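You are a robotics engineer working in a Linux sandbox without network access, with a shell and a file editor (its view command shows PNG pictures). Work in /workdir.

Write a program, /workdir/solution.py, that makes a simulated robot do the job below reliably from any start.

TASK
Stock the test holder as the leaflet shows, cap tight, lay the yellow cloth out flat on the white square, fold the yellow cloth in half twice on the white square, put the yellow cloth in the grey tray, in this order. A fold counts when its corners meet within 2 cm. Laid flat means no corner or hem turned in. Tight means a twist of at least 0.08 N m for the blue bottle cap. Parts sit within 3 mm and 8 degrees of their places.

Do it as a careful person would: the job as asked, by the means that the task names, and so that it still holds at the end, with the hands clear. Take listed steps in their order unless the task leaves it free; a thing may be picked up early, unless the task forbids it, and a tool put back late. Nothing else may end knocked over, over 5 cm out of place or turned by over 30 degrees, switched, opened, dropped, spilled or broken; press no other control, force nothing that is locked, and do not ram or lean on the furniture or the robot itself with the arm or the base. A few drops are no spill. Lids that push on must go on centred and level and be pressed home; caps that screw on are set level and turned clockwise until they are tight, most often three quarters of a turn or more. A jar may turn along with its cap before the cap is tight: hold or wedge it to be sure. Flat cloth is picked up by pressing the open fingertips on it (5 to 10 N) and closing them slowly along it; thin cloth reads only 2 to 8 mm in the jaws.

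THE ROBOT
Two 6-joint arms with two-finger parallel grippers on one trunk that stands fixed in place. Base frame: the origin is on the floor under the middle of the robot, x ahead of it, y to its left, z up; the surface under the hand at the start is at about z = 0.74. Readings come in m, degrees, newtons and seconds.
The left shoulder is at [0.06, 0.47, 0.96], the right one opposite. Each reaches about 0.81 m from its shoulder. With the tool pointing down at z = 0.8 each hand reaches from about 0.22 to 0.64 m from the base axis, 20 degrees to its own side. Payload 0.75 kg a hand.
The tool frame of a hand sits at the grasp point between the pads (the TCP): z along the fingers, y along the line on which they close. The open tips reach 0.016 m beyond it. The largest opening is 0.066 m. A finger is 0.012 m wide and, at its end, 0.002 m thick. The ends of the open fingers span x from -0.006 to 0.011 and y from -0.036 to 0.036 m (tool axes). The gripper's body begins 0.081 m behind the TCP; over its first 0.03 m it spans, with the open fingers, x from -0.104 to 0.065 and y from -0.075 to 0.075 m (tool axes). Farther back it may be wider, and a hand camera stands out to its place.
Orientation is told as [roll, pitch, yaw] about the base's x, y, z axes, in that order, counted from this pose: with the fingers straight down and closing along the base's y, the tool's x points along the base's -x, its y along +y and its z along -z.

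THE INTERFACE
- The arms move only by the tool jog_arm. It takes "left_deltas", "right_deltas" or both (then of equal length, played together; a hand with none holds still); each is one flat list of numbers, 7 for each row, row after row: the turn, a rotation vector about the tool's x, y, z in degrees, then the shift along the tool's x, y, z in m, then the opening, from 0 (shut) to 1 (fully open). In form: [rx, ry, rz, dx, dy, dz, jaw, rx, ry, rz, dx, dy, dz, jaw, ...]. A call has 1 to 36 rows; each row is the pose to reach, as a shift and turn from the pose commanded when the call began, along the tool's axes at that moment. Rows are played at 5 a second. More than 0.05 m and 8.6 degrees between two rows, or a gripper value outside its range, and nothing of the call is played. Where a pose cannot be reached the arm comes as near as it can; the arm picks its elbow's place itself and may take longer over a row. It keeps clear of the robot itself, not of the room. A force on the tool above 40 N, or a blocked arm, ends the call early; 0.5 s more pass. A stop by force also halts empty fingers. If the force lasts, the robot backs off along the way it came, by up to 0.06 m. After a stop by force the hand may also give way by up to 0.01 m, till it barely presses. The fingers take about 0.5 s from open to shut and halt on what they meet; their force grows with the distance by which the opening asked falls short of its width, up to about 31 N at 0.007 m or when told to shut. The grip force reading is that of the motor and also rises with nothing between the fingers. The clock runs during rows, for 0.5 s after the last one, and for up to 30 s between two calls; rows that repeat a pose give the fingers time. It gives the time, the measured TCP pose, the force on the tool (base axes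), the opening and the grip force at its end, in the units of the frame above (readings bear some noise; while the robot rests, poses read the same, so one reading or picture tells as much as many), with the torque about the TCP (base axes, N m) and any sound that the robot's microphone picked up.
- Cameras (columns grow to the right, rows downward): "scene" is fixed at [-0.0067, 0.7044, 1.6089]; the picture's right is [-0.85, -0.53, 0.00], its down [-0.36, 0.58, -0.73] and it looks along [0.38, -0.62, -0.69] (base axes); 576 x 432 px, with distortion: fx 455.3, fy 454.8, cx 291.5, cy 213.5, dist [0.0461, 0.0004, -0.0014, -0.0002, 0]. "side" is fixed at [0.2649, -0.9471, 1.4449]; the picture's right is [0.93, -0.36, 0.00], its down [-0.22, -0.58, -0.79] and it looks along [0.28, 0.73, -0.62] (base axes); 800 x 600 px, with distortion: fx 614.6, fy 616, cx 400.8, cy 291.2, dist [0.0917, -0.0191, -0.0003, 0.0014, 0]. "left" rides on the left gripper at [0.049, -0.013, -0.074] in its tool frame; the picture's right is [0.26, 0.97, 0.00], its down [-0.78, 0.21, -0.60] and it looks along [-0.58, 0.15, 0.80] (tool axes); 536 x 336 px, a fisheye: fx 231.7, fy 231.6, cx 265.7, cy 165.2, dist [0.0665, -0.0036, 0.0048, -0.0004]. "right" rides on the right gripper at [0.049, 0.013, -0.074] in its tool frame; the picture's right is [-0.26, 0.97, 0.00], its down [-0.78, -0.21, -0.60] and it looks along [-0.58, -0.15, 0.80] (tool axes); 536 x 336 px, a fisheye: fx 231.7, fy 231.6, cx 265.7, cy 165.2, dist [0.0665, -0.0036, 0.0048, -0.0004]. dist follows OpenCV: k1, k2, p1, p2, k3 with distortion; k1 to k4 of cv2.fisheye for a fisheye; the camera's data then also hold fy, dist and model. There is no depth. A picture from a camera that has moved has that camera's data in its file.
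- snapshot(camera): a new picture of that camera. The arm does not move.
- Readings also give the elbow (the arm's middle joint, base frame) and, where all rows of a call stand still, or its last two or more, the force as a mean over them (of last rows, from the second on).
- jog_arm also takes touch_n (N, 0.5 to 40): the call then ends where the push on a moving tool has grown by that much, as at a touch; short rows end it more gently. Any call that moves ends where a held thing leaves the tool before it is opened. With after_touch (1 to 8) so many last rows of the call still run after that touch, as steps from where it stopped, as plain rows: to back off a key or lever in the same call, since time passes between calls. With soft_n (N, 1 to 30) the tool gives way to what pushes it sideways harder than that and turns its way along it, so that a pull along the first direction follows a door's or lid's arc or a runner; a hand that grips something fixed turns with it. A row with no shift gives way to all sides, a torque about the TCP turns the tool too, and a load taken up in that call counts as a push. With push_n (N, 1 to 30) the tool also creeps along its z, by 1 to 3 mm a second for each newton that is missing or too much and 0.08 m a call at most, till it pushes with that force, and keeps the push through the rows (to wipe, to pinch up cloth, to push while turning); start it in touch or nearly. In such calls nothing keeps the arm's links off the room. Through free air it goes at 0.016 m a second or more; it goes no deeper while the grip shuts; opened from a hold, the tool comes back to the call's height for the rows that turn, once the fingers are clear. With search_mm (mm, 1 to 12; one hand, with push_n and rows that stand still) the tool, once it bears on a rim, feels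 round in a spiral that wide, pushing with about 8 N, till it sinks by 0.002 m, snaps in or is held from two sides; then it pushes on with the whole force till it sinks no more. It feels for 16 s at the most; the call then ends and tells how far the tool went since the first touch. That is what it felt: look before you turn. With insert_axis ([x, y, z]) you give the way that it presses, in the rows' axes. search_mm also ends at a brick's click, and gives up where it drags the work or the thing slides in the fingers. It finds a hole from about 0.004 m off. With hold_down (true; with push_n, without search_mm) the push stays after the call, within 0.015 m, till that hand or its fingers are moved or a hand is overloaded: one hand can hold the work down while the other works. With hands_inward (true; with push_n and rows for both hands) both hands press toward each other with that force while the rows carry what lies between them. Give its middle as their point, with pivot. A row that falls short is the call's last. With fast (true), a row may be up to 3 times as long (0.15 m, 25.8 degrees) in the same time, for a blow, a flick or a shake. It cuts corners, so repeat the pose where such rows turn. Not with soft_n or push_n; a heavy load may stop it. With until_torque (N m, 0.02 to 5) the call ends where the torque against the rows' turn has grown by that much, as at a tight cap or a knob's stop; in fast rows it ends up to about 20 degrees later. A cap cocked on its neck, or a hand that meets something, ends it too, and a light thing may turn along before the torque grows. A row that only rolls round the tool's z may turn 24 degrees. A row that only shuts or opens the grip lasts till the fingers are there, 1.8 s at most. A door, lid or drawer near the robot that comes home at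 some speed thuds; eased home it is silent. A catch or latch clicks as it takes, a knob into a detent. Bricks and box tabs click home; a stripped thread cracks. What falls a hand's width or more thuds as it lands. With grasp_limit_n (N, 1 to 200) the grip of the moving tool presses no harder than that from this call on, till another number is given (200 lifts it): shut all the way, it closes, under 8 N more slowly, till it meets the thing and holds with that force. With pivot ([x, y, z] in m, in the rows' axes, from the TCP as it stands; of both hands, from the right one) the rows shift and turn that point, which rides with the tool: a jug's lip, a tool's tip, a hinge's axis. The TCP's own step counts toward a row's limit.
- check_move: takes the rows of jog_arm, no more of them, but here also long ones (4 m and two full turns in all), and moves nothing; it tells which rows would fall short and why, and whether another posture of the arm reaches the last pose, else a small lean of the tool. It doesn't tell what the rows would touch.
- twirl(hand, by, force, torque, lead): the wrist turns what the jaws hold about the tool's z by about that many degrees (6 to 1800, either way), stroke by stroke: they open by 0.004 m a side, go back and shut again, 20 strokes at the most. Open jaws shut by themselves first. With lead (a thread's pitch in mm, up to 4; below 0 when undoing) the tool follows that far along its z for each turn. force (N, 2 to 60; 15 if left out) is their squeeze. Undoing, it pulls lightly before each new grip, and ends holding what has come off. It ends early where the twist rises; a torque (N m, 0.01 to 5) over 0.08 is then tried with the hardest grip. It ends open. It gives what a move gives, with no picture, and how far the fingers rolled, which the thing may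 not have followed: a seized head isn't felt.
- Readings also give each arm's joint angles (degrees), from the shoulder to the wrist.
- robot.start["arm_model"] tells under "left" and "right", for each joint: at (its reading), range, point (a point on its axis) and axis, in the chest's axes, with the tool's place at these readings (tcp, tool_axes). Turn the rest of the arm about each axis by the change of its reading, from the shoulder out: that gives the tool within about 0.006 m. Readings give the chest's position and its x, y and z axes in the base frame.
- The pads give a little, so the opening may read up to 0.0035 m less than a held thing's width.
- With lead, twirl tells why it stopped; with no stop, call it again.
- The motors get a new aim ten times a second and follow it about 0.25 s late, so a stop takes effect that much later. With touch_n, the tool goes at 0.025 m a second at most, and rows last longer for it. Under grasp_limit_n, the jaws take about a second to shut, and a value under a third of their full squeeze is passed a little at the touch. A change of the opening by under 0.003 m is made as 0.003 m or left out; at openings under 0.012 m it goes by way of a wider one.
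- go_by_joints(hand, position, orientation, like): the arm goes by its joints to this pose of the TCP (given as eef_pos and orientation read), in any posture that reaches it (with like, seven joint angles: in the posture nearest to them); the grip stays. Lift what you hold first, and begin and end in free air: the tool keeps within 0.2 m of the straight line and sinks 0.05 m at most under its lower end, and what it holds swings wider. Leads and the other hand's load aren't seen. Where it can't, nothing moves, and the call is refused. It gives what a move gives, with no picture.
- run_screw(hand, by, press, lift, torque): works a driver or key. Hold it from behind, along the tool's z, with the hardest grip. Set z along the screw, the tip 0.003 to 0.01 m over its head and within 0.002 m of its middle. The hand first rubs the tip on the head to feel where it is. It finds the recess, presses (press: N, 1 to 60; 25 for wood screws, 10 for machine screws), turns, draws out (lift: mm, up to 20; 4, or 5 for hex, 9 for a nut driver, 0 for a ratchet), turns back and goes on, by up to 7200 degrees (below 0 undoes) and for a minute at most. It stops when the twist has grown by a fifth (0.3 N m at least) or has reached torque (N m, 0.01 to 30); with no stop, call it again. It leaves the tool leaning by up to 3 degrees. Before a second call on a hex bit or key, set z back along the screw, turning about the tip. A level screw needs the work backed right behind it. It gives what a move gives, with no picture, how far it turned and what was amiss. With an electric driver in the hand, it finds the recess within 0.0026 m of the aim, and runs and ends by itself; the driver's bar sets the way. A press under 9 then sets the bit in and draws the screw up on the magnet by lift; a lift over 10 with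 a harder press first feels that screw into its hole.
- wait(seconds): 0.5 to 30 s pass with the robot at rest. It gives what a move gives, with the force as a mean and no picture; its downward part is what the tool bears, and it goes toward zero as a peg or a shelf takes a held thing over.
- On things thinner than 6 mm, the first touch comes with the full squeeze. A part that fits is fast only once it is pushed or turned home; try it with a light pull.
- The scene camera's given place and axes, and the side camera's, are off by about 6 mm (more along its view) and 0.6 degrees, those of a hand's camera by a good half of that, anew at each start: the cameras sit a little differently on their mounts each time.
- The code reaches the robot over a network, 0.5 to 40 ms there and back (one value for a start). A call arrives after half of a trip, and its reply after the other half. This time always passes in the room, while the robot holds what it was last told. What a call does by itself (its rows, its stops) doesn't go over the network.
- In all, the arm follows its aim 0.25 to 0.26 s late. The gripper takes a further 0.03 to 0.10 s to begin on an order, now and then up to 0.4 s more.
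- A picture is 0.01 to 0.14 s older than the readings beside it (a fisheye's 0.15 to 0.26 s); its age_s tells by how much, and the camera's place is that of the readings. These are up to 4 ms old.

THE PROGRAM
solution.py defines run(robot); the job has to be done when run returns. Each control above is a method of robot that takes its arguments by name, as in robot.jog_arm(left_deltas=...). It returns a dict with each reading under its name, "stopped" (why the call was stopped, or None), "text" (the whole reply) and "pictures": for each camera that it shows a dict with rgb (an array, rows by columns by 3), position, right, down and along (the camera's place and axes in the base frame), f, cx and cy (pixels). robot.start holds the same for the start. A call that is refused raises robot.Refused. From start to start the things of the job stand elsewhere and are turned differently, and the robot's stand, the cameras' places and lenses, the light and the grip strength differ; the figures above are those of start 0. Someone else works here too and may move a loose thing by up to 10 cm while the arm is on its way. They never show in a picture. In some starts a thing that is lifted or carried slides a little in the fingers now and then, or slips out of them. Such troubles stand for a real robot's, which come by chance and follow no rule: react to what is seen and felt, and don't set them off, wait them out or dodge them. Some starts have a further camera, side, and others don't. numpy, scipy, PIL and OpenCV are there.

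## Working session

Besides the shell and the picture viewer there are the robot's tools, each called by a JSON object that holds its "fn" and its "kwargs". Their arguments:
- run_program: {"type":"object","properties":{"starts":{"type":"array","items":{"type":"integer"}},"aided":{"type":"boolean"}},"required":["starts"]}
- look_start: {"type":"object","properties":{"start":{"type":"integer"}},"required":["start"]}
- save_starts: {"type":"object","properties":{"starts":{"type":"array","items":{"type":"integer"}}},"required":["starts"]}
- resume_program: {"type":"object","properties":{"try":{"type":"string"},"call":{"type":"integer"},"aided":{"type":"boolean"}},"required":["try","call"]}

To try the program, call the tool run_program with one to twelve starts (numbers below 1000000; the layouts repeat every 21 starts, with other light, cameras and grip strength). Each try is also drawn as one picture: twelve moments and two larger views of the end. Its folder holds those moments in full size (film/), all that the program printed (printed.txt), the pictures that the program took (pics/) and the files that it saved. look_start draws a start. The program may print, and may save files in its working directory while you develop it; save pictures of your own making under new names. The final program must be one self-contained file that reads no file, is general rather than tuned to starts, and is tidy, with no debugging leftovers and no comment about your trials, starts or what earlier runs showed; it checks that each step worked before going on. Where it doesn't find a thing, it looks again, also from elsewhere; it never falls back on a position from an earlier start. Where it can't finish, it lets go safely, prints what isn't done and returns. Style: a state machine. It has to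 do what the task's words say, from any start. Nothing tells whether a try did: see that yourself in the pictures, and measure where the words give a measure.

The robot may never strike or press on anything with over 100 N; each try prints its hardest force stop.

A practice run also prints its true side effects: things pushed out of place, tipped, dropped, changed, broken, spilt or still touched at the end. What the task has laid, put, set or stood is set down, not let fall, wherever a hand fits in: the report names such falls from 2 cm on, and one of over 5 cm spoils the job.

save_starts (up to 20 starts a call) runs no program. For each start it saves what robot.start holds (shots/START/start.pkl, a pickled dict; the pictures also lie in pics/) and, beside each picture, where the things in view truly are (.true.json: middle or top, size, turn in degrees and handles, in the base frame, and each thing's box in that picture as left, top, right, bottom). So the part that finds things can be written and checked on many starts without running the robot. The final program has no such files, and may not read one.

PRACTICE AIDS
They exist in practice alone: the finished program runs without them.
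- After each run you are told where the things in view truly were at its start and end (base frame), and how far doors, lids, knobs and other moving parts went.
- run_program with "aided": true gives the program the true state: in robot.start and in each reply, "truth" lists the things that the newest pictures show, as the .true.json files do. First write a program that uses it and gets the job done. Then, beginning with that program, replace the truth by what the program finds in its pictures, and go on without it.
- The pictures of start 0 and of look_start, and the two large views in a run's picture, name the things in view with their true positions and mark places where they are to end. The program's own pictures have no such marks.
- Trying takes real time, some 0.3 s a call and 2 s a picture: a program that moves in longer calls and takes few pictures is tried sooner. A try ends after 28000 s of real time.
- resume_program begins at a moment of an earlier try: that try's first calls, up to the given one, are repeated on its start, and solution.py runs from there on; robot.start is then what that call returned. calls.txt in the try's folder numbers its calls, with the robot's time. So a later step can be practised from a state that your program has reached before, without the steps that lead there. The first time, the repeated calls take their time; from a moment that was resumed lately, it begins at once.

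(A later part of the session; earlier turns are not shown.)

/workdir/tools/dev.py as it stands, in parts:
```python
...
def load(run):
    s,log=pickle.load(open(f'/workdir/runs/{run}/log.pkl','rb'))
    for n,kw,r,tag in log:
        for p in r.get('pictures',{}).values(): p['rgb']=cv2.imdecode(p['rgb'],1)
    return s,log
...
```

View /workdir/view/b.png

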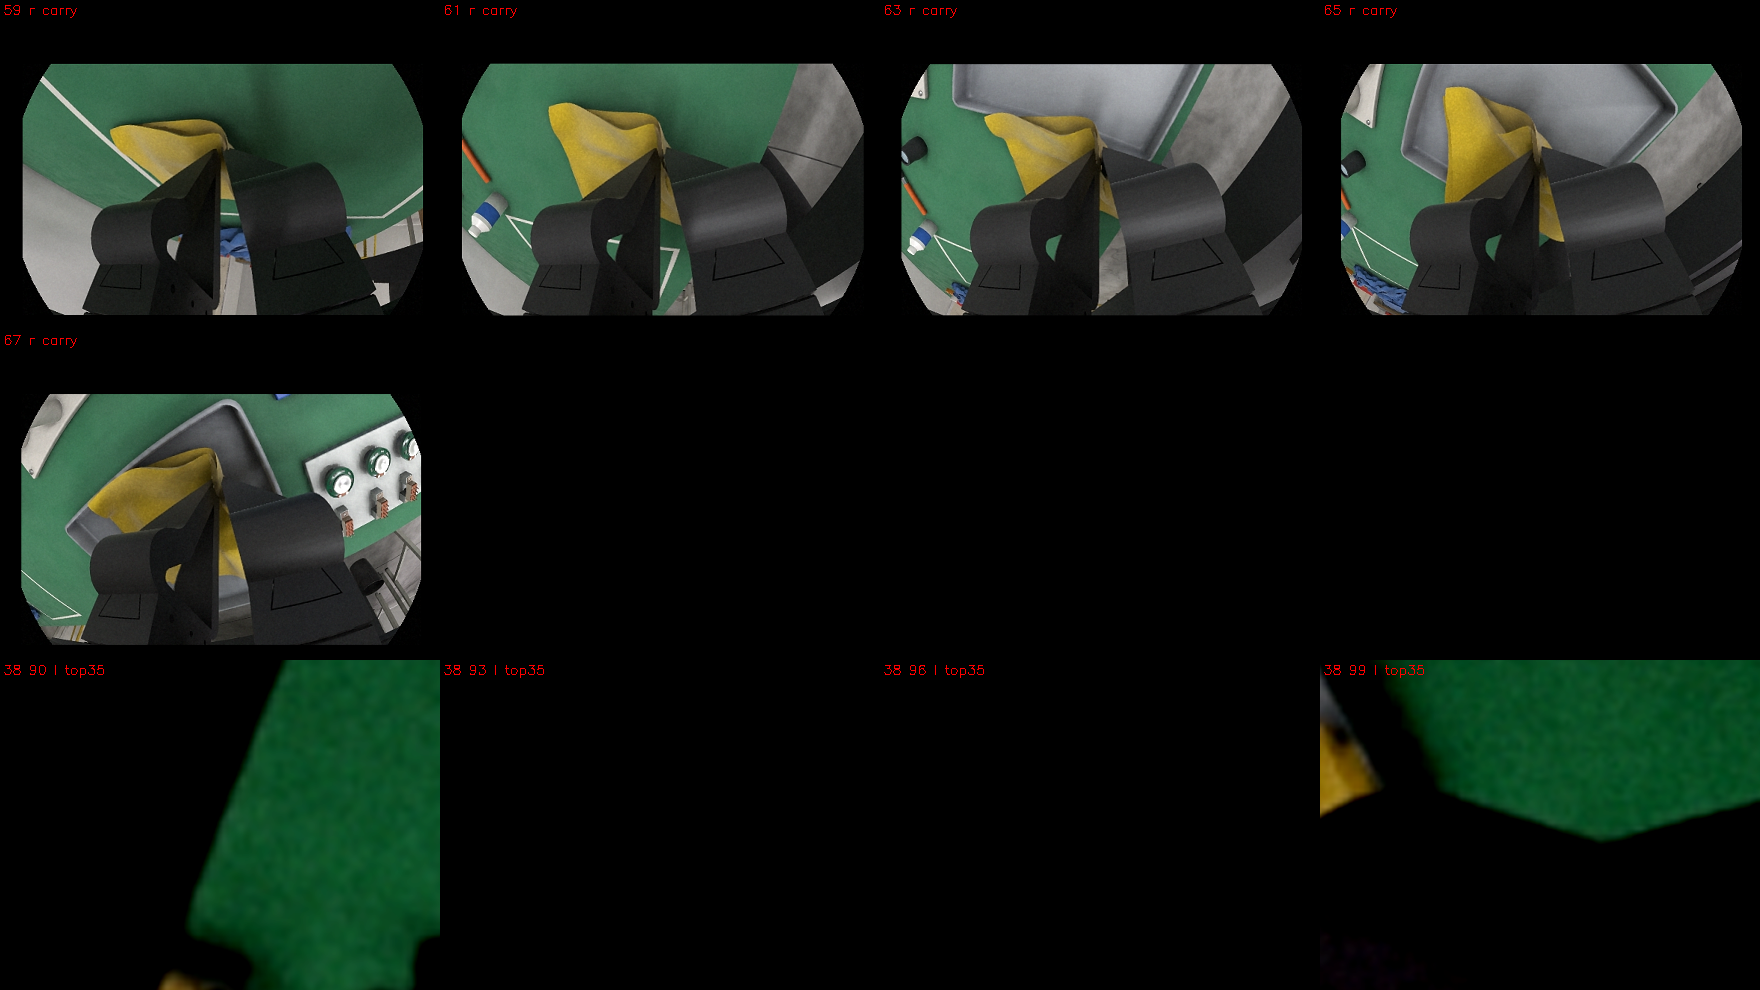

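```bash
cd /workdir; python3 - <<'EOF'
import sys; sys.path.insert(0,'/workdir/tools')
from nw import *
for run in ('062_start38','064_start38','065_start38'):
    s,log=pickle.load(open(f'/workdir/runs/{run}/log.pkl','rb'))
    for k,(nm,kw,r,tag) in enumerate(log):
        if nm=='jog_arm' and 'right_deltas' in kw and r['right_eef_pos'][2]<0.775 and tag in('stow','fold_again'):
            print(run[:3],k+1,len(kw['right_deltas'])//7,np.round(r['right_eef_pos'],3),r['right_orientation'],'F',r['right_wrist_force'],r['right_opening'],r['right_gripper_force'],np.round(r['right_joint angles']),'STOP' if r['stopped'] else '', 'L',r['left_wrist_force'] if 'left_deltas' in kw else '')
print([ (k+1,nm[:4],tag[:4]) for k,(nm,kw,r,tag) in enumerate(log)][74:146])
EOF
grep -n "def find_tray" -A16 src/f_room.py; grep -n "def look_at" -A22 src/f_room.py
```

```text
062 23 1 [0.32 0.07 0.77] [-2.6, -43.4, 90.3] F [-3.2, -5.4, 3.8] 0.0405 0.0 [ 59.  46.   0.  87.  71.  20. -94.]  L [1.1, -1.2, 2.4]
062 24 17 [0.32 0.08 0.76] [-17.8, -42.3, 101.6] F [-9.2, -6.1, 18.1] 0.008 3.9 [  61.   48.    0.   89.   93.   11. -122.]  L [-7.3, -0.2, 18.3]
062 25 6 [0.34 0.07 0.77] [-18.2, -42.2, 100.5] F [2.0, 3.2, -5.8] 0.0019 15.6 [  60.   46.    0.   89.   86.   10. -116.]  L [3.5, -5.2, -4.5]
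062 39 16 [0.33 0.04 0.77] [0.3, -41.3, 87.8] F [0.6, -0.5, 2.8] 0.0017 15.3 [ 56.  44.   0.  91.  68.  22. -92.]  L [-3.9, 5.5, 2.6]
062 42 5 [0.3  0.04 0.77] [0.6, -41.6, 87.7] F [5.0, 6.1, -4.7] 0.0443 0.1 [ 58.  43.   0.  94.  75.  21. -97.]  L [4.4, -4.0, -4.2]
064 23 1 [0.31 0.08 0.77] [-2.9, -43.3, 90.1] F [-3.8, -6.4, 3.2] 0.0312 0.1 [ 60.  46.   0.  88.  71.  19. -93.]  L [-3.4, 4.1, 1.6]
064 24 15 [0.33 0.08 0.76] [-18.6, -42.1, 100.6] F [-4.3, 3.8, 8.1] 0.0036 19.9 [  61.   48.    0.   89.   96.    9. -125.]  L [-3.9, -1.9, 10.7]
064 25 4 [0.33 0.07 0.77] [-18.2, -42.1, 100.6] F [2.5, 6.0, -5.8] 0.0017 20.0 [  61.   46.    0.   90.   90.   10. -118.]  L [1.8, -5.6, -4.8]
064 34 10 [0.53 0.07 0.77] [-32.8, -33.0, 98.7] F [-6.3, -6.9, 3.8] 0.0017 19.6 [ 49.  66.   0.  46.  -0.  23. -39.]  L [-9.1, 2.6, 2.7]
064 37 4 [0.54 0.07 0.77] [-38.9, -36.2, 101.8] F [1.9, 2.3, 2.6] 0.0283 0.1 [ 48.  66.   0.  49.  -0.  13. -40.]  L [-10.3, 4.5, 2.0]
065 25 4 [0.45 0.06 0.77] [-4.0, -23.6, 90.3] F [-0.7, -0.4, 2.5] 0.0412 0.1 [ 50.  64.   0.  41.  14.  54. -46.]  L 
065 26 17 [0.45 0.06 0.76] [-9.5, -23.3, 92.7] F [0.2, 1.0, -0.5] 0.0074 1.9 [ 51.  64.   0.  44.  10.  48. -45.] STOP L 
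065 55 4 [0.45 0.07 0.77] [-3.9, -25.6, 90.4] F [-2.2, -1.2, 2.0] 0.0412 0.0 [ 50.  65.   0.  40.  16.  54. -46.]  L 
065 56 17 [0.47 0.07 0.76] [-15.3, -25.3, 95.4] F [-8.0, -5.5, 10.5] 0.0063 9.8 [ 52.  64.   0.  45.   8.  42. -45.]  L 
065 57 5 [0.47 0.07 0.77] [-14.9, -25.2, 94.8] F [7.9, 11.3, -4.0] 0.0027 19.6 [ 51.  63.   0.  45.   8.  43. -45.]  L 
065 68 4 [ 0.38 -0.51  0.77] [-0.9, 3.1, 163.2] F [4.2, 0.2, -2.5] 0.0201 0.0 [  -8.   19.    0.  128.    1.   30. -172.]  L 
065 144 4 [ 0.3  -0.49  0.77] [-4.7, 24.4, 78.2] F [0.2, 0.1, 2.9] 0.0407 0.0 [ 14.  16.   0. 144. -44.  35. -25.]  L 
065 145 17 [ 0.3  -0.5   0.76] [-5.5, 25.1, 77.8] F [-1.4, 0.3, 6.1] 0.03 0.8 [ 14.  19.   0. 144. -48.  34. -20.] STOP L 
[(75, 'snap', 'insp'), (76, 'go_b', 'stow'), (77, 'wait', 'stow'), (78, 'snap', 'stow'), (79, 'go_b', 'stow'), (80, 'wait', 'stow'), (81, 'snap', 'stow'), (82, 'go_b', 'stow'), (83, 'wait', 'stow'), (84, 'snap', 'stow'), (85, 'go_b', 'stow'), (86, 'wait', 'stow'), (87, 'snap', 'stow'), (88, 'go_b', 'stow'), (89, 'wait', 'stow'), (90, 'snap', 'stow'), (91, 'go_b', 'stow'), (92, 'wait', 'stow'), (93, 'snap', 'stow'), (94, 'go_b', 'stow'), (95, 'wait', 'stow'), (96, 'snap', 'stow'), (97, 'go_b', 'stow'), (98, 'wait', 'stow'), (99, 'snap', 'stow'), (100, 'go_b', 'stow'), (101, 'wait', 'stow'), (102, 'snap', 'stow'), (103, 'go_b', 'stow'), (104, 'wait', 'stow'), (105, 'snap', 'stow'), (106, 'go_b', 'stow'), (107, 'wait', 'stow'), (108, 'snap', 'stow'), (109, 'go_b', 'stow'), (110, 'wait', 'stow'), (111, 'snap', 'stow'), (112, 'go_b', 'stow'), (113, 'go_b', 'stow'), (114, 'wait', 'stow'), (115, 'snap', 'stow'), (116, 'go_b', 'stow'), (117, 'wait', 'stow'), (118, 'snap', 'stow'), (119, 'go_b', 'stow'), (120, 'wait', 'stow'), (121, 'snap', 'stow'), (122, 'go_b', 'stow'),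 (123, 'wait', 'stow'), (124, 'snap', 'stow'), (125, 'go_b', 'stow'), (126, 'wait', 'stow'), (127, 'snap', 'stow'), (128, 'go_b', 'stow'), (129, 'wait', 'stow'), (130, 'snap', 'stow'), (131, 'go_b', 'stow'), (132, 'wait', 'stow'), (133, 'snap', 'stow'), (134, 'go_b', 'stow'), (135, 'wait', 'stow'), (136, 'snap', 'stow'), (137, 'go_b', 'stow'), (138, 'wait', 'stow'), (139, 'snap', 'stow'), (140, 'go_b', 'stow'), (141, 'wait', 'stow'), (142, 'snap', 'stow'), (143, 'jog_', 'stow'), (144, 'jog_', 'stow'), (145, 'jog_', 'stow'), (146, 'go_b', 'reco')]
187:    def find_tray(self):
188-        """Make sure of the tray's place."""
189-        views = self.look_at(self.tray.origin)
190-        tray = Tray.find(views, BENCH_GRID.vote(views, self.bench + 0.012, "white")[0], self.bench)
191-        if tray is None:
192-            self.find_fixtures(self.look_round(0.0))
193-        else:
194-            note("tray", (tray.origin - self.tray.origin) * 1e3)
195-            self.tray = tray
196-
197-    def sits(self, views, goal):
198-        """Whether some views show a part in its place."""
199-        near = nearest_views(views, goal.at(goal.shape.length), 5) or views
200-        others = self.holder.tubes + [body for body in self.seated if body is not goal]
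201-        seen, met = fit_body(near, goal, goal.middle, shifts(*np.diag([0.002, 0.002, 0.002])), others)
202-        colour = colour_fit(near, [seen], hiders=others)[0]
203-        note("sits", goal.shape.name, round(met, 2), round(colour, 2), (seen.foot - goal.foot) * 1e3)
156:    def look_at(self, point):
157-        """Views of a point from three sides, by the nearer hand."""
158-        arm = min(self.arms, key=lambda arm: arm.distance_to(point))
159-        out, poses = arm.heading_to(point), []
160-        for aside in (0.1, 0.0, -0.1):
161-            way = at_height(point - arm.chain.shoulder, 0.0) - toward(out) * 0.04 + toward(out + 90) * aside
162-            p = at_height(arm.chain.shoulder + unit(way) * np.clip(norm(way), 0.3, 0.48), self.bench + 0.22)
163-            poses.append((p, tool_axes(out - 300 * aside, 14)))
164-        return self.look_from(arm, poses)
165-
166-    def calibrate(self, views):
167-        before = self.estimate.x, self.estimate.cov
168-        if np.median(calibrate(self.estimate, views)) < 15:
169-            self.estimate.x, self.estimate.cov = before
170-            raise Failed("the pictures have too little in common to calibrate the arms")
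171-        for arm in self.arms:
172-            arm.offsets = self.estimate[arm.hand + " joints"]
173-        for view in views:
174-            del view.depth
175-        self.calibrated = True
176-
177-    def find_fixtures(self, views):
178-        whiteness = BENCH_GRID.vote(views, self.bench + 0.012, "white")[0]
```

```bash
cd /workdir && wc -l src/*.py && cat src/i_cloth.py
```

```text
   175 src/a_geometry.py
   304 src/b_arm.py
   237 src/c_views.py
   206 src/d_shapes.py
   317 src/e_scene.py
   243 src/f_room.py
   182 src/g_parts.py
   229 src/h_stock.py
   865 src/i_cloth.py
   223 src/j_job.py
  2981 total


# ---------------------------------------------------------------- seeing the cloth

CLOTH_GRID = Grid([0.18, -0.72], [0.76, 0.54], 0.002)
CLOTH_SIDE = 0.25


def flat(heading):
    return toward(heading)[:2]


class Tip:
    """A pointed place of the cloth's outline, and how much it differs from a corner that lies flat."""

    def __init__(self, point, inward, oddness):
        self.point, self.inward, self.oddness = point, inward, oddness


class Outline:
    """The cloth as seen from above."""

    def __init__(self, views, z):
        grid = CLOTH_GRID
        yellow, seen = np.ones(grid.shape, np.float32), np.zeros(grid.shape, bool)
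        for view in views:
            sees, rgb = grid.look(view, z)
            yellow[sees] = np.minimum(yellow[sees], likeness("cloth", rgb))
            seen |= sees
        patches, count = ndimage.label(ndimage.binary_opening((yellow > 0.5) & seen, np.ones((3, 3))))
        sizes = np.bincount(patches.ravel())[1:]
        if not count or sizes.max() * grid.cell ** 2 < 0.003:
            raise Moved("the cloth is not to be seen")
        self.mask = ndimage.binary_fill_holes(ndimage.binary_closing(patches == 1 + sizes.argmax(), iterations=2))
        self.whole = seen[ndimage.binary_dilation(self.mask, iterations=2)].mean() > 0.998
        self.measure()

    def measure(self):
        grid = CLOTH_GRID
        self.share, self.centre = self.mask.sum() * (grid.cell / CLOTH_SIDE) ** 2, grid.xy[self.mask].mean(0)
        self.inside = (ndimage.distance_transform_edt(self.mask) - ndimage.distance_transform_edt(~self.mask)) * grid.cell
        border = max(cv2.findContours(self.mask.astype(np.uint8), cv2.RETR_EXTERNAL, cv2.CHAIN_APPROX_NONE)[0], key=len)
        self.border = border[:, 0] * grid.cell + grid.low
        self.box = cv2.boxPoints(cv2.minAreaRect(self.border.astype(np.float32))).astype(float)
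        self.sides = norm(self.box[1:3] - self.box[:2]) + grid.cell
        self.gaps = norm(self.box[:, None] - self.border).min(1)
        self.tips = self.find_tips()

    def depth_at(self, X):
        return CLOTH_GRID.read(self.inside + 1, X) - 1

    def reach(self, point, heading):
        """How far the cloth goes on from a point."""
        steps = np.arange(0.0, 0.4, 0.001)
        return steps[np.argmax(self.depth_at(point + steps[:, None] * flat(heading)) < 0)]

    def axis_near(self, heading):
        """The heading along a side of the cloth that comes nearest to a given one."""
        return heading + wrap(4 * (heading_of(self.box[1] - self.box[0]) - heading)) / 4

    def widths(self, heading):
        """The cloth's length along a heading, near its one side, in the middle and near its other side."""
        spots = [self.centre + flat(heading + side) * max(self.reach(self.centre, heading + side) - 0.025, 0) * abs(side) / 90
                 for side in (90, 0, -90)]
        return np.array([self.reach(spot, heading) + self.reach(spot, heading + 180) for spot in spots])

    def corner(self, heading):
        return self.border[np.argmax(self.border @ flat(heading))]

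    def lies_flat(self, lenient):
        """Whether four whole hems show, skewed or not. If lenient, the very tip of a corner may stand up."""
        corners = np.array([self.corner(self.axis_near(0) + turn) for turn in (45, 135, 225, 315)])
        hems, depths = norm(corners - np.roll(corners, 1, 0)), self.depth_at(np.linspace(corners, np.roll(corners, 1, 0), 30)[2:-2])
        shortest, bulge = (0.2325, 0.017) if lenient else (0.239, 0.0125)
        return self.share > 1.0 and hems.min() > shortest and -0.015 < depths.min() and depths.max() < bulge

    def folds(self, lenient):
        """How many times the cloth is neatly folded in half: 0 if it lies flat, None if it is in disorder."""
        widths = np.array([self.widths(self.axis_near(0) + turn) for turn in (0, 90)])
        halved = widths.mean(1) < 0.75 * CLOTH_SIDE
        if not halved.any():
            return 0 if self.lies_flat(lenient) else None
        least, most = np.where(halved, 0.113, 0.238), np.where(halved, 0.147 if halved.all() else 0.137, 0.27)
        square = self.gaps.max() < (0.022 if halved.all() else 0.017)
        return int(halved.sum()) if square and np.all((least < widths.min(1)) & (widths.max(1) < most)) else None

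    def is_quarter(self):
        """Whether the cloth has kept the size and, roughly, the shape of a quarter."""
        return 0.2 < self.share < 0.32 and self.sides.max() < 0.165

    def midway(self, point, heading):
        """The middle of the cloth on a line through a point."""
        return point + flat(heading) * (self.reach(point, heading) - self.reach(point, heading + 180)) / 2

    def find_tips(self):
        lengths = np.r_[0, np.cumsum(norm(np.diff(self.border, axis=0)))]
        border = np.stack([np.interp(np.arange(0, lengths[-1], 0.002), lengths, column) for column in self.border.T], 1)
        smooth, angles = ndimage.gaussian_filter1d(border, 1.0, axis=0, mode="wrap"), []
        for reach in (26, 13):
            back, ahead = (unit(np.roll(smooth, k, 0) - smooth) for k in (reach, -reach))
            inward = unit(back + ahead)
            angles.append(np.where(self.depth_at(smooth + 0.008 * inward) > 0.002,
                                   np.degrees(np.arccos(np.clip(np.sum(back * ahead, 1), -1, 1))), 180))
        sharpest = (angles[1] == ndimage.minimum_filter1d(angles[1], 25, mode="wrap")) & (angles[1] < 150)
        return [Tip(border[k], inward[k], (abs(angles[0][k] - 93) + abs(angles[1][k] - 96)) / 40) for k in np.flatnonzero(sharpest)]

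    def spot_near(self, point, closing, opening):
        """The place nearest to a point where both fingertips, closing along a heading, come down on cloth."""
        spots = CLOTH_GRID.xy[self.mask]
        spots = spots[norm(spots - point) < 0.08]
        half = flat(closing) * opening / 2
        good = np.minimum(self.depth_at(spots + half), self.depth_at(spots - half)) > 0.009
        return spots[good][np.argmin(norm(spots[good] - point))] if good.any() else None

    def hems(self, tried):
        """Pairs of tips that may be the ends of one hem, with a cost for each, the likeliest first.
        Tips at the places that have been tried count as less likely."""
        pairs = []
        for first, second in itertools.combinations(self.tips, 2):
            span = second.point - first.point
            across = (self.border - first.point) @ unit([-span[1], span[0]])
            beyond = min(across.max(), -across.min())
            length = (norm(span) - CLOTH_SIDE) / (0.02 if norm(span) > CLOTH_SIDE else 0.1 - 0.08 * self.share)
            again = sum(norm(tip.point - xy) < 0.06 for tip in (first, second) for xy in tried) * (0.3 + 0.9 * ramp(self.share, 0.9, 0.7))
            if norm(span) > 0.12:
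                pairs.append((min(first.oddness, 2) + min(second.oddness, 2) + abs(length) + beyond / 0.02 + again, first, second))
        return sorted(pairs, key=lambda pair: pair[0])


# ---------------------------------------------------------------- handling the cloth

class Pinch:
    """Where a hand takes the cloth; its fingers close across the heading. `inward` leads to more of the cloth."""

    def __init__(self, hands, arm, spot, heading, inward, least_lean=-40):
        self.hands, self.arm, self.spot, self.heading, self.least_lean = hands, arm, spot, heading, least_lean
        self.inward = at_height(unit(inward), 0.0)
        self.cost, self.pose = hands.pose(arm, hands.point(spot), heading, True, least_lean)
        if self.pose and hands.place.clearance([self.pose], hands.OPENING, cloth=False)[0] < 0.004:
            self.cost, self.pose = np.inf, None

    def move_to_edge(self, inset):
        """Look at the edge of the cloth from just above, and move the pinch so that the lowest corners of the
        fingertips come down that far inside."""
        edge, across = self.hands.edge(self.hands.place.look(self.arm), self.spot, self.inward, 0.025), self.pose[1][:, 0]
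        corner = -np.sign(across[2]) * across @ self.inward * self.hands.TIP_WIDTH / 2
        shift = self.inward * (0.0 if edge is None else np.clip(edge + inset - corner, -0.012, 0.012))
        self.spot, self.pose = self.spot + shift[:2], (self.pose[0] + shift, self.pose[1])


class EdgePinch:
    """Takes all layers at an edge. One fingertip holds them down, while the other, a little lower, scrapes
    over the bench from outside and pushes them up into a ridge."""

    OUTSIDE, INSIDE, DROP, MOST_TILT, PUSH, DRAG = 0.005, 0.026, 0.0015, 14.0, 5.0, 4.5

    def __init__(self, hands, arm, edge, inward, side, least_lean=-40):
        self.hands, self.arm, self.least_lean = hands, arm, least_lean
        self.spot, self.inward, self.span = edge + flat(inward) * self.INSIDE, toward(inward), self.OUTSIDE + self.INSIDE
        self.heading, self.sense = inward + side, -np.sign(side)
        self.cost, self.shut = hands.pose(arm, self.middle, self.heading, True, least_lean, self.tilt_at(0.0))
        if self.shut and (arm.joints_for(*self.pose, margin=1.0) is None
                          or hands.place.clearance([self.pose], self.span, cloth=False)[0] < 0.004):
            self.cost, self.shut = np.inf, None

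    @property
    def middle(self):
        return self.hands.point(self.spot, self.DROP / 2)

    @property
    def pose(self):
        return self.shut and self.pose_at(self.span)

    def tilt_at(self, opening):
        return self.sense * min(np.degrees(np.arctan2(self.DROP, opening + 0.002)), self.MOST_TILT)

    def pose_at(self, opening):
        (p, R), T = self.shut, rotation(toward(self.heading) * np.radians(self.tilt_at(opening) - self.tilt_at(0.0)))
        return self.middle + T @ (p - self.middle) - self.inward * opening / 2, T @ R

    def push_at(self, opening, drag):
        return self.arm.command_to_push(self.arm.joints_for(*self.pose_at(opening), margin=-9.0), self.inward * drag - UP * self.PUSH)

    def shift(self, vector):
        self.spot, self.shut = self.spot + vector[:2], (self.shut[0] + vector, self.shut[1])

    def move_to_edge(self, outward, inset):
        """Look from just above, and move the pinch to the edge, at some distance from the corner that lies in a direction."""
        view, hem = self.hands.place.look(self.arm), self.spot - self.inward[:2] * self.INSIDE
        side = self.hands.edge(view, hem + self.inward[:2] * 0.02 + outward[:2] * inset, -outward, 0.015)
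        self.shift(-outward * (side or 0.0))
        self.shift(self.inward * (self.hands.edge(view, hem - outward[:2] * (0.004 + (side or 0.0)), self.inward, 0.015) or 0.0))


class FoldPinch(EdgePinch):
    """Takes all layers at a fold, which is thicker than a hem and spreads when it is pressed."""

    OUTSIDE, INSIDE, DROP = 0.012, 0.028, 0.003


class Hands:
    """Handles cloth, with one hand or with both side by side."""

    OPENING, PUSH, THINNEST, SINGLE = 0.046, 4.0, 0.001, 0.0027
    TIP, TIP_WIDTH = np.array([0.004, 0.0, 0.016]), 0.0085

    def __init__(self, place):
        self.place = place

    def point(self, xy, height=0.0):
        return at_height(xy, self.place.bench + height)

    def pose(self, arm, tip, heading, level, least_lean=-40, tilt=0.0):
        """The cost and the pose that bring the fingertips to a point, closing across a heading. If `level`, the
        hand leans toward that heading, so that the line between them has no other tilt than the given one."""
        best, way = (np.inf, None), heading if level else arm.heading_to(tip)
        steepest = 55 + 29 * ramp(tip[2] - self.place.bench, 0.03, 0.12)
        for lean in np.arange(steepest, least_lean if level else max(least_lean, 0), -2):
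            R = tool_axes(way, lean, heading - way)
            if max(R[2, 0], abs(R[2, 1])) > np.sin(np.radians(steepest - 14)) and steepest < 70:
                continue
            R = rotation(toward(heading) * np.radians(tilt)) @ R
            p = tip - R @ self.TIP + UP * (abs(R[2, 0]) * self.TIP_WIDTH / 2 + self.floor(arm))
            q = arm.joints_for(p, R)
            cost = np.inf if q is None else arm.strain(q) + (lean / 45) ** 2 + 0.2 - 0.9 * R[:, 2] @ toward(arm.heading_to(tip))
            if cost < best[0]:
                best = cost, (p, R)
        return best

    @staticmethod
    def floor(arm):
        """How much higher than reckoned a hand meets the bench, going by its last pinches of a single layer."""
        return np.median(arm.touches[-3:]) if arm.touches else 0.0

    def tip(self, arm):
        p, R = arm.pose
        return p + R @ self.TIP

    def edge(self, view, point, inward, reach):
        """How far inward from a point a picture shows the cloth to begin, or None if no edge shows within reach."""
        steps, edges = np.arange(-reach, reach, 0.0005), []
        for aside in np.linspace(-0.008, 0.008, 5):
            X = self.point(point, 0.001) + steps[:, None] * inward + aside * np.cross(UP, inward)
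            pixels = view.pixels(X)
            seen = view.sees(X, pixels)
            first = np.argmax(seen & (likeness("cloth", view.colours(pixels)) > 0.5))
            edges += [steps[first]] * bool(first > 1 and seen[first - 2])
        note("edge", np.array(edges) * 1e3)
        return np.median(edges) if edges else None

    def pinches(self, arm, outline, point, heading):
        """The ways to pinch the cloth near a point, the best first; it is best with the given heading."""
        ways = []
        for change in (0, 22, -22, 45, -45, 68, -68, 90):
            spot = outline.spot_near(point, heading + change + 90, self.OPENING)
            for flip in (0, 180) if spot is not None else ():
                ways.append(Pinch(self, arm, spot, heading + change + flip, spot - point))
                ways[-1].cost += abs(change) / 25 + (norm(spot - point) - self.OPENING / 2 - 0.01) / 0.02
        return sorted((pinch for pinch in ways if pinch.pose), key=lambda pinch: pinch.cost)

    def approach(self, poses, opening):
        """Take each hand to a pose, whichever has to go first."""
        for attempt in range(4):
            try:
                for arm in list(poses)[::(-1) ** attempt]:
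                    self.place.travel(arm, poses[arm], opening=opening)
                return
            except Blocked:
                if attempt == 3:
                    raise
                if attempt > 0:
                    self.place.park_both()

    def hover(self, poses, opening):
        """Take the hands over their poses; a hand that has none keeps away."""
        if len(poses) == 1:
            self.place.park(self.place.other(*poses))
        self.approach({arm: (p + UP * 0.06, R) for arm, (p, R) in poses.items()}, opening)
< truncated lines 291-625 >
... def courses():
            for _, spot, end, turn, middle, corners in sorted(options, key=lambda option: option[0]):
                hems = hands.point(np.linspace(corners, np.roll(corners, 1, 0), 8), 0.008)
                if (any(max(arm.distance_to(spot), arm.distance_to(end)) < 0.72 for arm in place.arms)
                        and place.room_at(hems, cloth=False).min() > 0 and place.square.own(hems)[..., 0].min() > -Square.HALF - 0.04):
                    yield from cls.between(hands, spot, end, turn, middle)

        return cls.best(itertools.islice(courses(), 90), "slide the cloth", 1)

    def run(self):
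        hands, inward = self.hands, self.pinches[0].inward
        poses, goals = {pinch.arm: pinch.pose for pinch in self.pinches}, self.poses_at((self.end, 0.0, 1.0), self.width * 1.03)
        hands.hover(poses, 0.004)
        hands.shift(poses, UP * 0.003, step=0.015)
        play({arm: [arm.command_to_push(arm.joints_for(*pose, margin=-9.0), -UP * self.PUSH)] for arm, pose in poses.items()})
        note("pressed", *[(hands.tip(pinch.arm) - hands.point(pinch.spot)) * 1e3 for pinch in self.pinches])
        aims = dict(goals)
        for _ in range(4):
            hands.shift(aims, 0.0, step=0.01, force=-UP * self.PUSH - inward * self.DRAG)
            shorts = {arm: at_height((p - arm.pose[0])[:2], 0.0) for arm, (p, _) in goals.items()}
            note("short", *[short * 1e3 for short in shorts.values()])
            if max(-short @ inward for short in shorts.values()) < 0.003 * len(poses):
                break
            aims = {arm: (p + shorts[arm], R) for arm, (p, R) in aims.items()}
        hands.lead(self.ways([(self.end, 0.02, 1.0), (self.end, 0.06, 1.0)], self.width * 1.03)[0], step=0.025)


class Spreading:
    """Chooses the steps that lead to a flat cloth on the square. It is opened up at a home where both hands reach
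    it well, and slid from there to its aim."""

    def __init__(self, hands):
        self.hands, self.tried = hands, []
        self.steps = self.slides = 0
        self.was_flat = self.just_laid = False
        square = hands.place.square.origin[:2]
        for share in np.linspace(0, 1, 5):
            self.aim = square - [0.02 * share, 0.006 + 0.016 * share]
            if hands.pose(hands.place.arms[1], hands.point(self.aim - [0.0, 0.1]), 90, True)[1]:
                break
        self.home = np.array([min(square[0] + 0.015, 0.45), min(self.aim[1] - 0.06, 0.04)])

    @property
    def lenient(self):
        """A corner's tip that keeps standing up after many steps, or that a slide has raised, is let be."""
        return self.steps > 6 or self.was_flat

    def slide(self, outline, lies_flat):
        if outline.share > 0.8 and abs(outline.axis_near(0)) < 25 and self.slides < (6 if lies_flat else 1):
            with contextlib.suppress(NoWay):
                return Slide.by_corner(self.hands, outline, self.aim, lies_flat)

    def pull(self, outline):
        if self.just_laid and outline.share > 0.72 and abs(outline.axis_near(0)) < 20:
            with contextlib.suppress(NoWay):
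                return Slide.by_far_hem(self.hands, outline, self.aim)

    def lay(self, outline):
        """The likeliest way to lay the cloth out by one of its hems; toward the robot is better than away from it."""
        best = np.inf, None
        for cost, *tips in outline.hems(self.tried)[:5] if norm(outline.centre - self.home) < 0.13 or outline.share > 0.6 else ():
            if cost > min(best[0] - 1, 7):
                break
            with contextlib.suppress(Failed):
                lay = Lay.plan(self.hands, outline, tips, self.home)
                best = min(best, (cost + 0.4 * lay.cost + 1.8 * lay.away * ramp(outline.share, 0.4, 0.7), lay), key=lambda option: option[0])
        return best[1]

    def fetch(self, outline):
        """A way to bring the cloth home: it is lifted off the tray, or drawn over the bench."""
        middle = self.home if norm(outline.centre - self.home) > 0.05 else self.home + [0.0, 0.08]
        if np.abs(self.hands.place.tray.own(self.hands.point(outline.centre))[:2]).max() < Tray.HALF + 0.03:
            return Lift.plan(self.hands, outline, middle)
        return Tow.plan(self.hands, outline, middle, self.tried)

    def step(self, outline):
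        """Do the next step. Gives where the cloth should then be."""
        lies_flat = outline.lies_flat(self.lenient)
        course = lies_flat and self.slide(outline, True) or self.pull(outline) or self.lay(outline)
        if not course or isinstance(course, Lay) and course.away:
            course = self.slide(outline, lies_flat) or course or self.fetch(outline)
        note(course=course)
        self.slides = self.slides + 1 if isinstance(course, Slide) else 0
        self.steps, self.was_flat = self.steps + 1, lies_flat and self.slides > 0
        self.just_laid = isinstance(course, Lay) and not course.away
        self.tried += [pinch.spot for pinch in course.pinches]
        course.run()
        self.tried = [self.hands.tip(pinch.arm)[:2] for pinch in course.pinches]
        return course.middle


class FirstFold(Course):
    """Lifts the cloth along its middle, so that its halves hang together, turns it in the air and lays it down
    toward the right, where the fold can then be reached."""

    HANG = CLOTH_SIDE / 2 - Hands.OPENING / 2
    INSET, SPREAD, SHIFT = 0.0045, 0.004, -0.003

    def __init__(self, hands, pinches, turn, edge, spare):
        super().__init__(hands, pinches, turn)
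        self.way = flat(-90)
        self.end, self.middle = edge - self.way * hands.OPENING / 2, edge - self.way * CLOTH_SIDE / 4
        start, shares = self.end - self.way * (self.HANG + spare), np.linspace(0, 1, 2 + int(abs(turn) / 20))
        self.rise = [(self.here, 0.03, 0.0)] + [(self.here + (start - self.here) * share, self.HANG + 0.045, share) for share in shares]
        self.fall = [(start + self.way * 0.005, self.HANG + 0.025, 1.0), (self.end - self.way * 0.02, 0.024, 1.0), (self.end, 0.01, 1.0)]
        self.leave = [(self.end + self.way * ahead, height, 1.0) for ahead, height in ((0.01, 0.01), (0.024, 0.01), (0.024, 0.06))]
        self.rate(self.rise + self.fall + self.leave)

    def is_level(self, pinch, height, share):
        """A hand that draws the cloth toward its shoulder may lean that way."""
        return height < 0.035 and (share == 0 or self.way @ flat(pinch.arm.heading_to(self.end)) > -0.6)

    @classmethod
    def plan(cls, hands, outline):
        (x, y), along, choices = hands.place.square.origin[:2], outline.axis_near(0), []
        for arm, side, flips, least_lean in zip(hands.place.arms, (along + 90, along - 90), ((180, 0), (180,)), (-40, 32)):
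            spot = outline.midway(outline.centre + flat(side) * (outline.reach(outline.centre, side) - 0.025), along) + flat(along) * cls.SHIFT
            spot = spot + flat(side) * (outline.reach(spot, side) - 0.008)
            choices.append([Pinch(hands, arm, spot, side + change + flip, -flat(side), least_lean) for change in (0, 8, -8, 16, -16) for flip in flips])
            for pinch in choices[-1]:
                pinch.cost += abs(wrap(2 * (pinch.heading - side))) / 24
        pairs = sorted(itertools.product(*choices), key=lambda pair: pair[0].cost + pair[1].cost)[:4]
        ideal = np.clip(0.03, y - Square.HALF + 0.008, y)
        return cls.best((cls(hands, pair, -90 - along, np.array([min(x - 0.005, 0.465), ideal - over]), spare)
                         for over, spare in ((0.0, 0.06), (-0.012, 0.06), (-0.022, 0.06), (0.0, 0.04), (0.01, 0.04), (0.01, 0.025), (0.02, 0.025), (0.03, 0.02))
                         for pair in pairs), "fold the cloth", 1)

    def run(self):
        hands, poses = self.hands, {pinch.arm: pinch.pose for pinch in self.pinches}
        hands.hover(poses, hands.OPENING)
        hands.shift(poses, UP * 0.025)
        for pinch in self.pinches:
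            pinch.move_to_edge(self.INSET)
        hands.grasp(self.pinches, retry=False)
        width = norm(self.pinches[0].spot - self.pinches[1].spot) + self.SPREAD
        self.follow(self.rise, width, 0.02, rest=3)
        self.follow(self.fall, width, 0.018)
        hands.lead(self.ways(self.leave[:1], width)[0], opening=0.02)
        hands.lead(self.ways(self.leave[1:], width)[0], step=0.012)


class SecondFold(Course):
    """Takes the near end of the strip by its corners and brings it over to the far end. Where that is out of
    reach, the near end is first lifted straight up, which draws the far end nearer."""

    INSETS, SPREAD, AHEAD, RELEASE = (0.009, 0.02), 0.002, 0.022, 0.012

    def __init__(self, hands, pinches, length, draw, leaning):
        super().__init__(hands, pinches, 0.0)
        self.way, self.leaning = pinches[0].inward[:2], leaning
        near = self.here - self.way * EdgePinch.INSIDE
        far, height = near + self.way * (length - draw), 0.03 + 1.3 * draw
        self.middle = far - self.way * CLOTH_SIDE / 4
        self.rise = [(self.here, 0.02, 0.0), (near + self.way * (0.01 if draw else 0.04), height, 0.0),
                     (far - self.way * 0.15, max(0.085, 0.8 * height), 0.0), (far - self.way * 0.1, 0.085, 1.0)]
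        self.land_at(far + self.way * 0.1 * draw)
        self.rate(self.rise + self.fall + self.leave)
        self.land_at(far)

    def is_level(self, pinch, height, share):
        return not (share and self.leaning and pinch is self.pinches[1])

    def land_at(self, hem):
        self.hem, end = hem, hem - self.way * self.AHEAD
        self.fall = [(end - self.way * 0.018, 0.036, 1.0), (end, self.RELEASE, 1.0)]
        self.leave = [(end + self.way * 0.012, self.RELEASE, 1.0), (end + self.way * 0.012, 0.06, 1.0)]

    @classmethod
    def plan(cls, hands, outline):
        along, choices = outline.axis_near(0), []
        for arm, side, inset, ways in zip(hands.place.arms, (along + 90, along - 90), cls.INSETS, (((90, -40), (-90, 16)), ((90, 32), (90, 42)))):
            spot = outline.centre + flat(along + 180) * (outline.reach(outline.centre, along + 180) - 0.025)
            spot = spot + flat(side) * (outline.reach(spot, side) - inset)
            edge = spot + flat(along + 180) * outline.reach(spot, along + 180)
            choices.append([EdgePinch(hands, arm, edge, along, *way) for way in ways])
        pairs = sorted((pair for pair in itertools.product(*choices) if pair[0].pose and pair[1].pose), key=lambda pair: pair[0].cost + pair[1].cost)
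        return cls.best((cls(hands, pair, outline.widths(along)[1], draw, leaning)
                         for draw, leaning in [(0.0, False)] + [(draw, True) for draw in np.arange(0.0, 0.125, 0.02)]
                         for pair in pairs), "fold the cloth again", 1)

    def find_far_corner(self, width):
        """Look where the open corner of the far end lies, and aim for it."""
        hands, way, left = self.hands, self.pinches[0].inward, np.cross(UP, self.pinches[0].inward)
        view, corner = hands.place.look(self.pinches[0].arm), self.hem + left[:2] * (width / 2 + self.INSETS[0])
        short = hands.edge(view, corner - left[:2] * 0.025, -way, 0.03) or 0.0
        inside = hands.edge(view, corner - way[:2] * (short + 0.02), -left, 0.02) or 0.0
        note("far corner", corner * 1e3, short * 1e3, inside * 1e3)
        planned = self.hem
        for share in (1.0, 0.7, 0.4, 0.0):
            self.land_at(planned - (way[:2] * short + left[:2] * inside) * share)
            if self.ways(self.fall + self.leave, width)[0]:
                return

    def run(self):
        hands, poses = self.hands, {pinch.arm: pinch.pose for pinch in self.pinches}
        hands.hover(poses, self.pinches[0].span)
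        hands.shift(poses, UP * 0.025)
        for pinch, inset, sense in zip(self.pinches, self.INSETS, (1, -1)):
            pinch.move_to_edge(sense * np.cross(UP, pinch.inward), inset)
        hands.scrape(self.pinches)
        width = norm(self.pinches[0].spot - self.pinches[1].spot) + self.SPREAD
        self.follow(self.rise, width, 0.016)
        self.find_far_corner(width)
        self.follow(self.fall, width, 0.012)
        hands.lead(self.ways(self.leave[:1], width)[0], step=0.004, opening=0.028)
        hands.lead(self.ways(self.leave[1:], width)[0], step=0.015)


class Stow(Course):
    """Draws the folded cloth into the tray by the corner where its layers are joined. It follows as a trailer
    does, and swings in from the robot's side, away from the holder, till it lies along the tray's diagonal."""

    INSET, TRAIL, LEAD, OPENING = 0.015, 0.11, 0.075, 0.02

    def __init__(self, hands, pinch, outward, heading):
        super().__init__(hands, [pinch], wrap(heading - outward))
        self.middle = hands.place.tray.origin[:2]
        end, facing = self.middle + flat(heading - 4) * self.LEAD, outward
        run = norm(end - self.here)
        guides = [self.here, self.here + flat(outward + 15) * 0.28 * run, end - flat(heading + 20) * min(0.23, 0.6 * run), end]
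        path = [sum(w * guide for w, guide in zip(((1 - t) ** 3, 3 * t * (1 - t) ** 2, 3 * t * t * (1 - t), t ** 3), guides))
                for t in np.linspace(0, 1, 15)]
        self.carry = [(self.here, 0.02, 0.0)]
        for before, xy in zip(path, path[1:]):
            facing += wrap(heading_of(xy - before) - facing) * (1 - np.exp(-norm(xy - before) / self.TRAIL))
            height = 0.036 + 0.018 * ramp(norm(xy - end), 0.3, 0.22) * ramp(norm(xy - end), 0.03, 0.1)
            self.carry.append((xy, height, (facing - outward) / self.turn))
        share = self.carry.pop()[2]
        self.carry.append((end, 0.02, share))
        self.leave = [(end, 0.02, share), (end, 0.07, share)]
        self.rate(self.carry + self.leave)

    def is_level(self, pinch, height, share):
        return height < 0.01

    @classmethod
    def plan(cls, hands, outline):
        arm, along = hands.place.arms[1], outline.axis_near(25)
        heading = wrap(4 * heading_of(hands.place.tray.axes[:, 0])) / 4 - 45
        spot = outline.centre + flat(along + 180) * (outline.reach(outline.centre, along + 180) - FoldPinch.INSIDE)
        spot = spot + flat(along - 90) * (outline.reach(spot, along - 90) - cls.INSET)
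        spot = spot + flat(along + 180) * (outline.reach(spot, along + 180) - FoldPinch.INSIDE)
        pinches = [FoldPinch(hands, arm, spot - flat(inward) * FoldPinch.INSIDE, inward, side)
                   for inward in along + np.array([0, -15, -30]) for side in (90, -90)]
        return cls.best((cls(hands, pinch, along - 135, heading) for pinch in pinches if pinch.pose), "reach the tray", 1)

    def run(self):
        hands, pinch = self.hands, self.pinches[0]
        hands.hover({pinch.arm: pinch.pose}, pinch.span)
        hands.scrape(self.pinches)
        self.follow(self.carry, 0.0, 0.016)
        hands.lead(self.ways(self.leave[:1], 0.0)[0], opening=self.OPENING, rest=3)
        hands.lead(self.ways(self.leave[1:], 0.0)[0], step=0.015)
```

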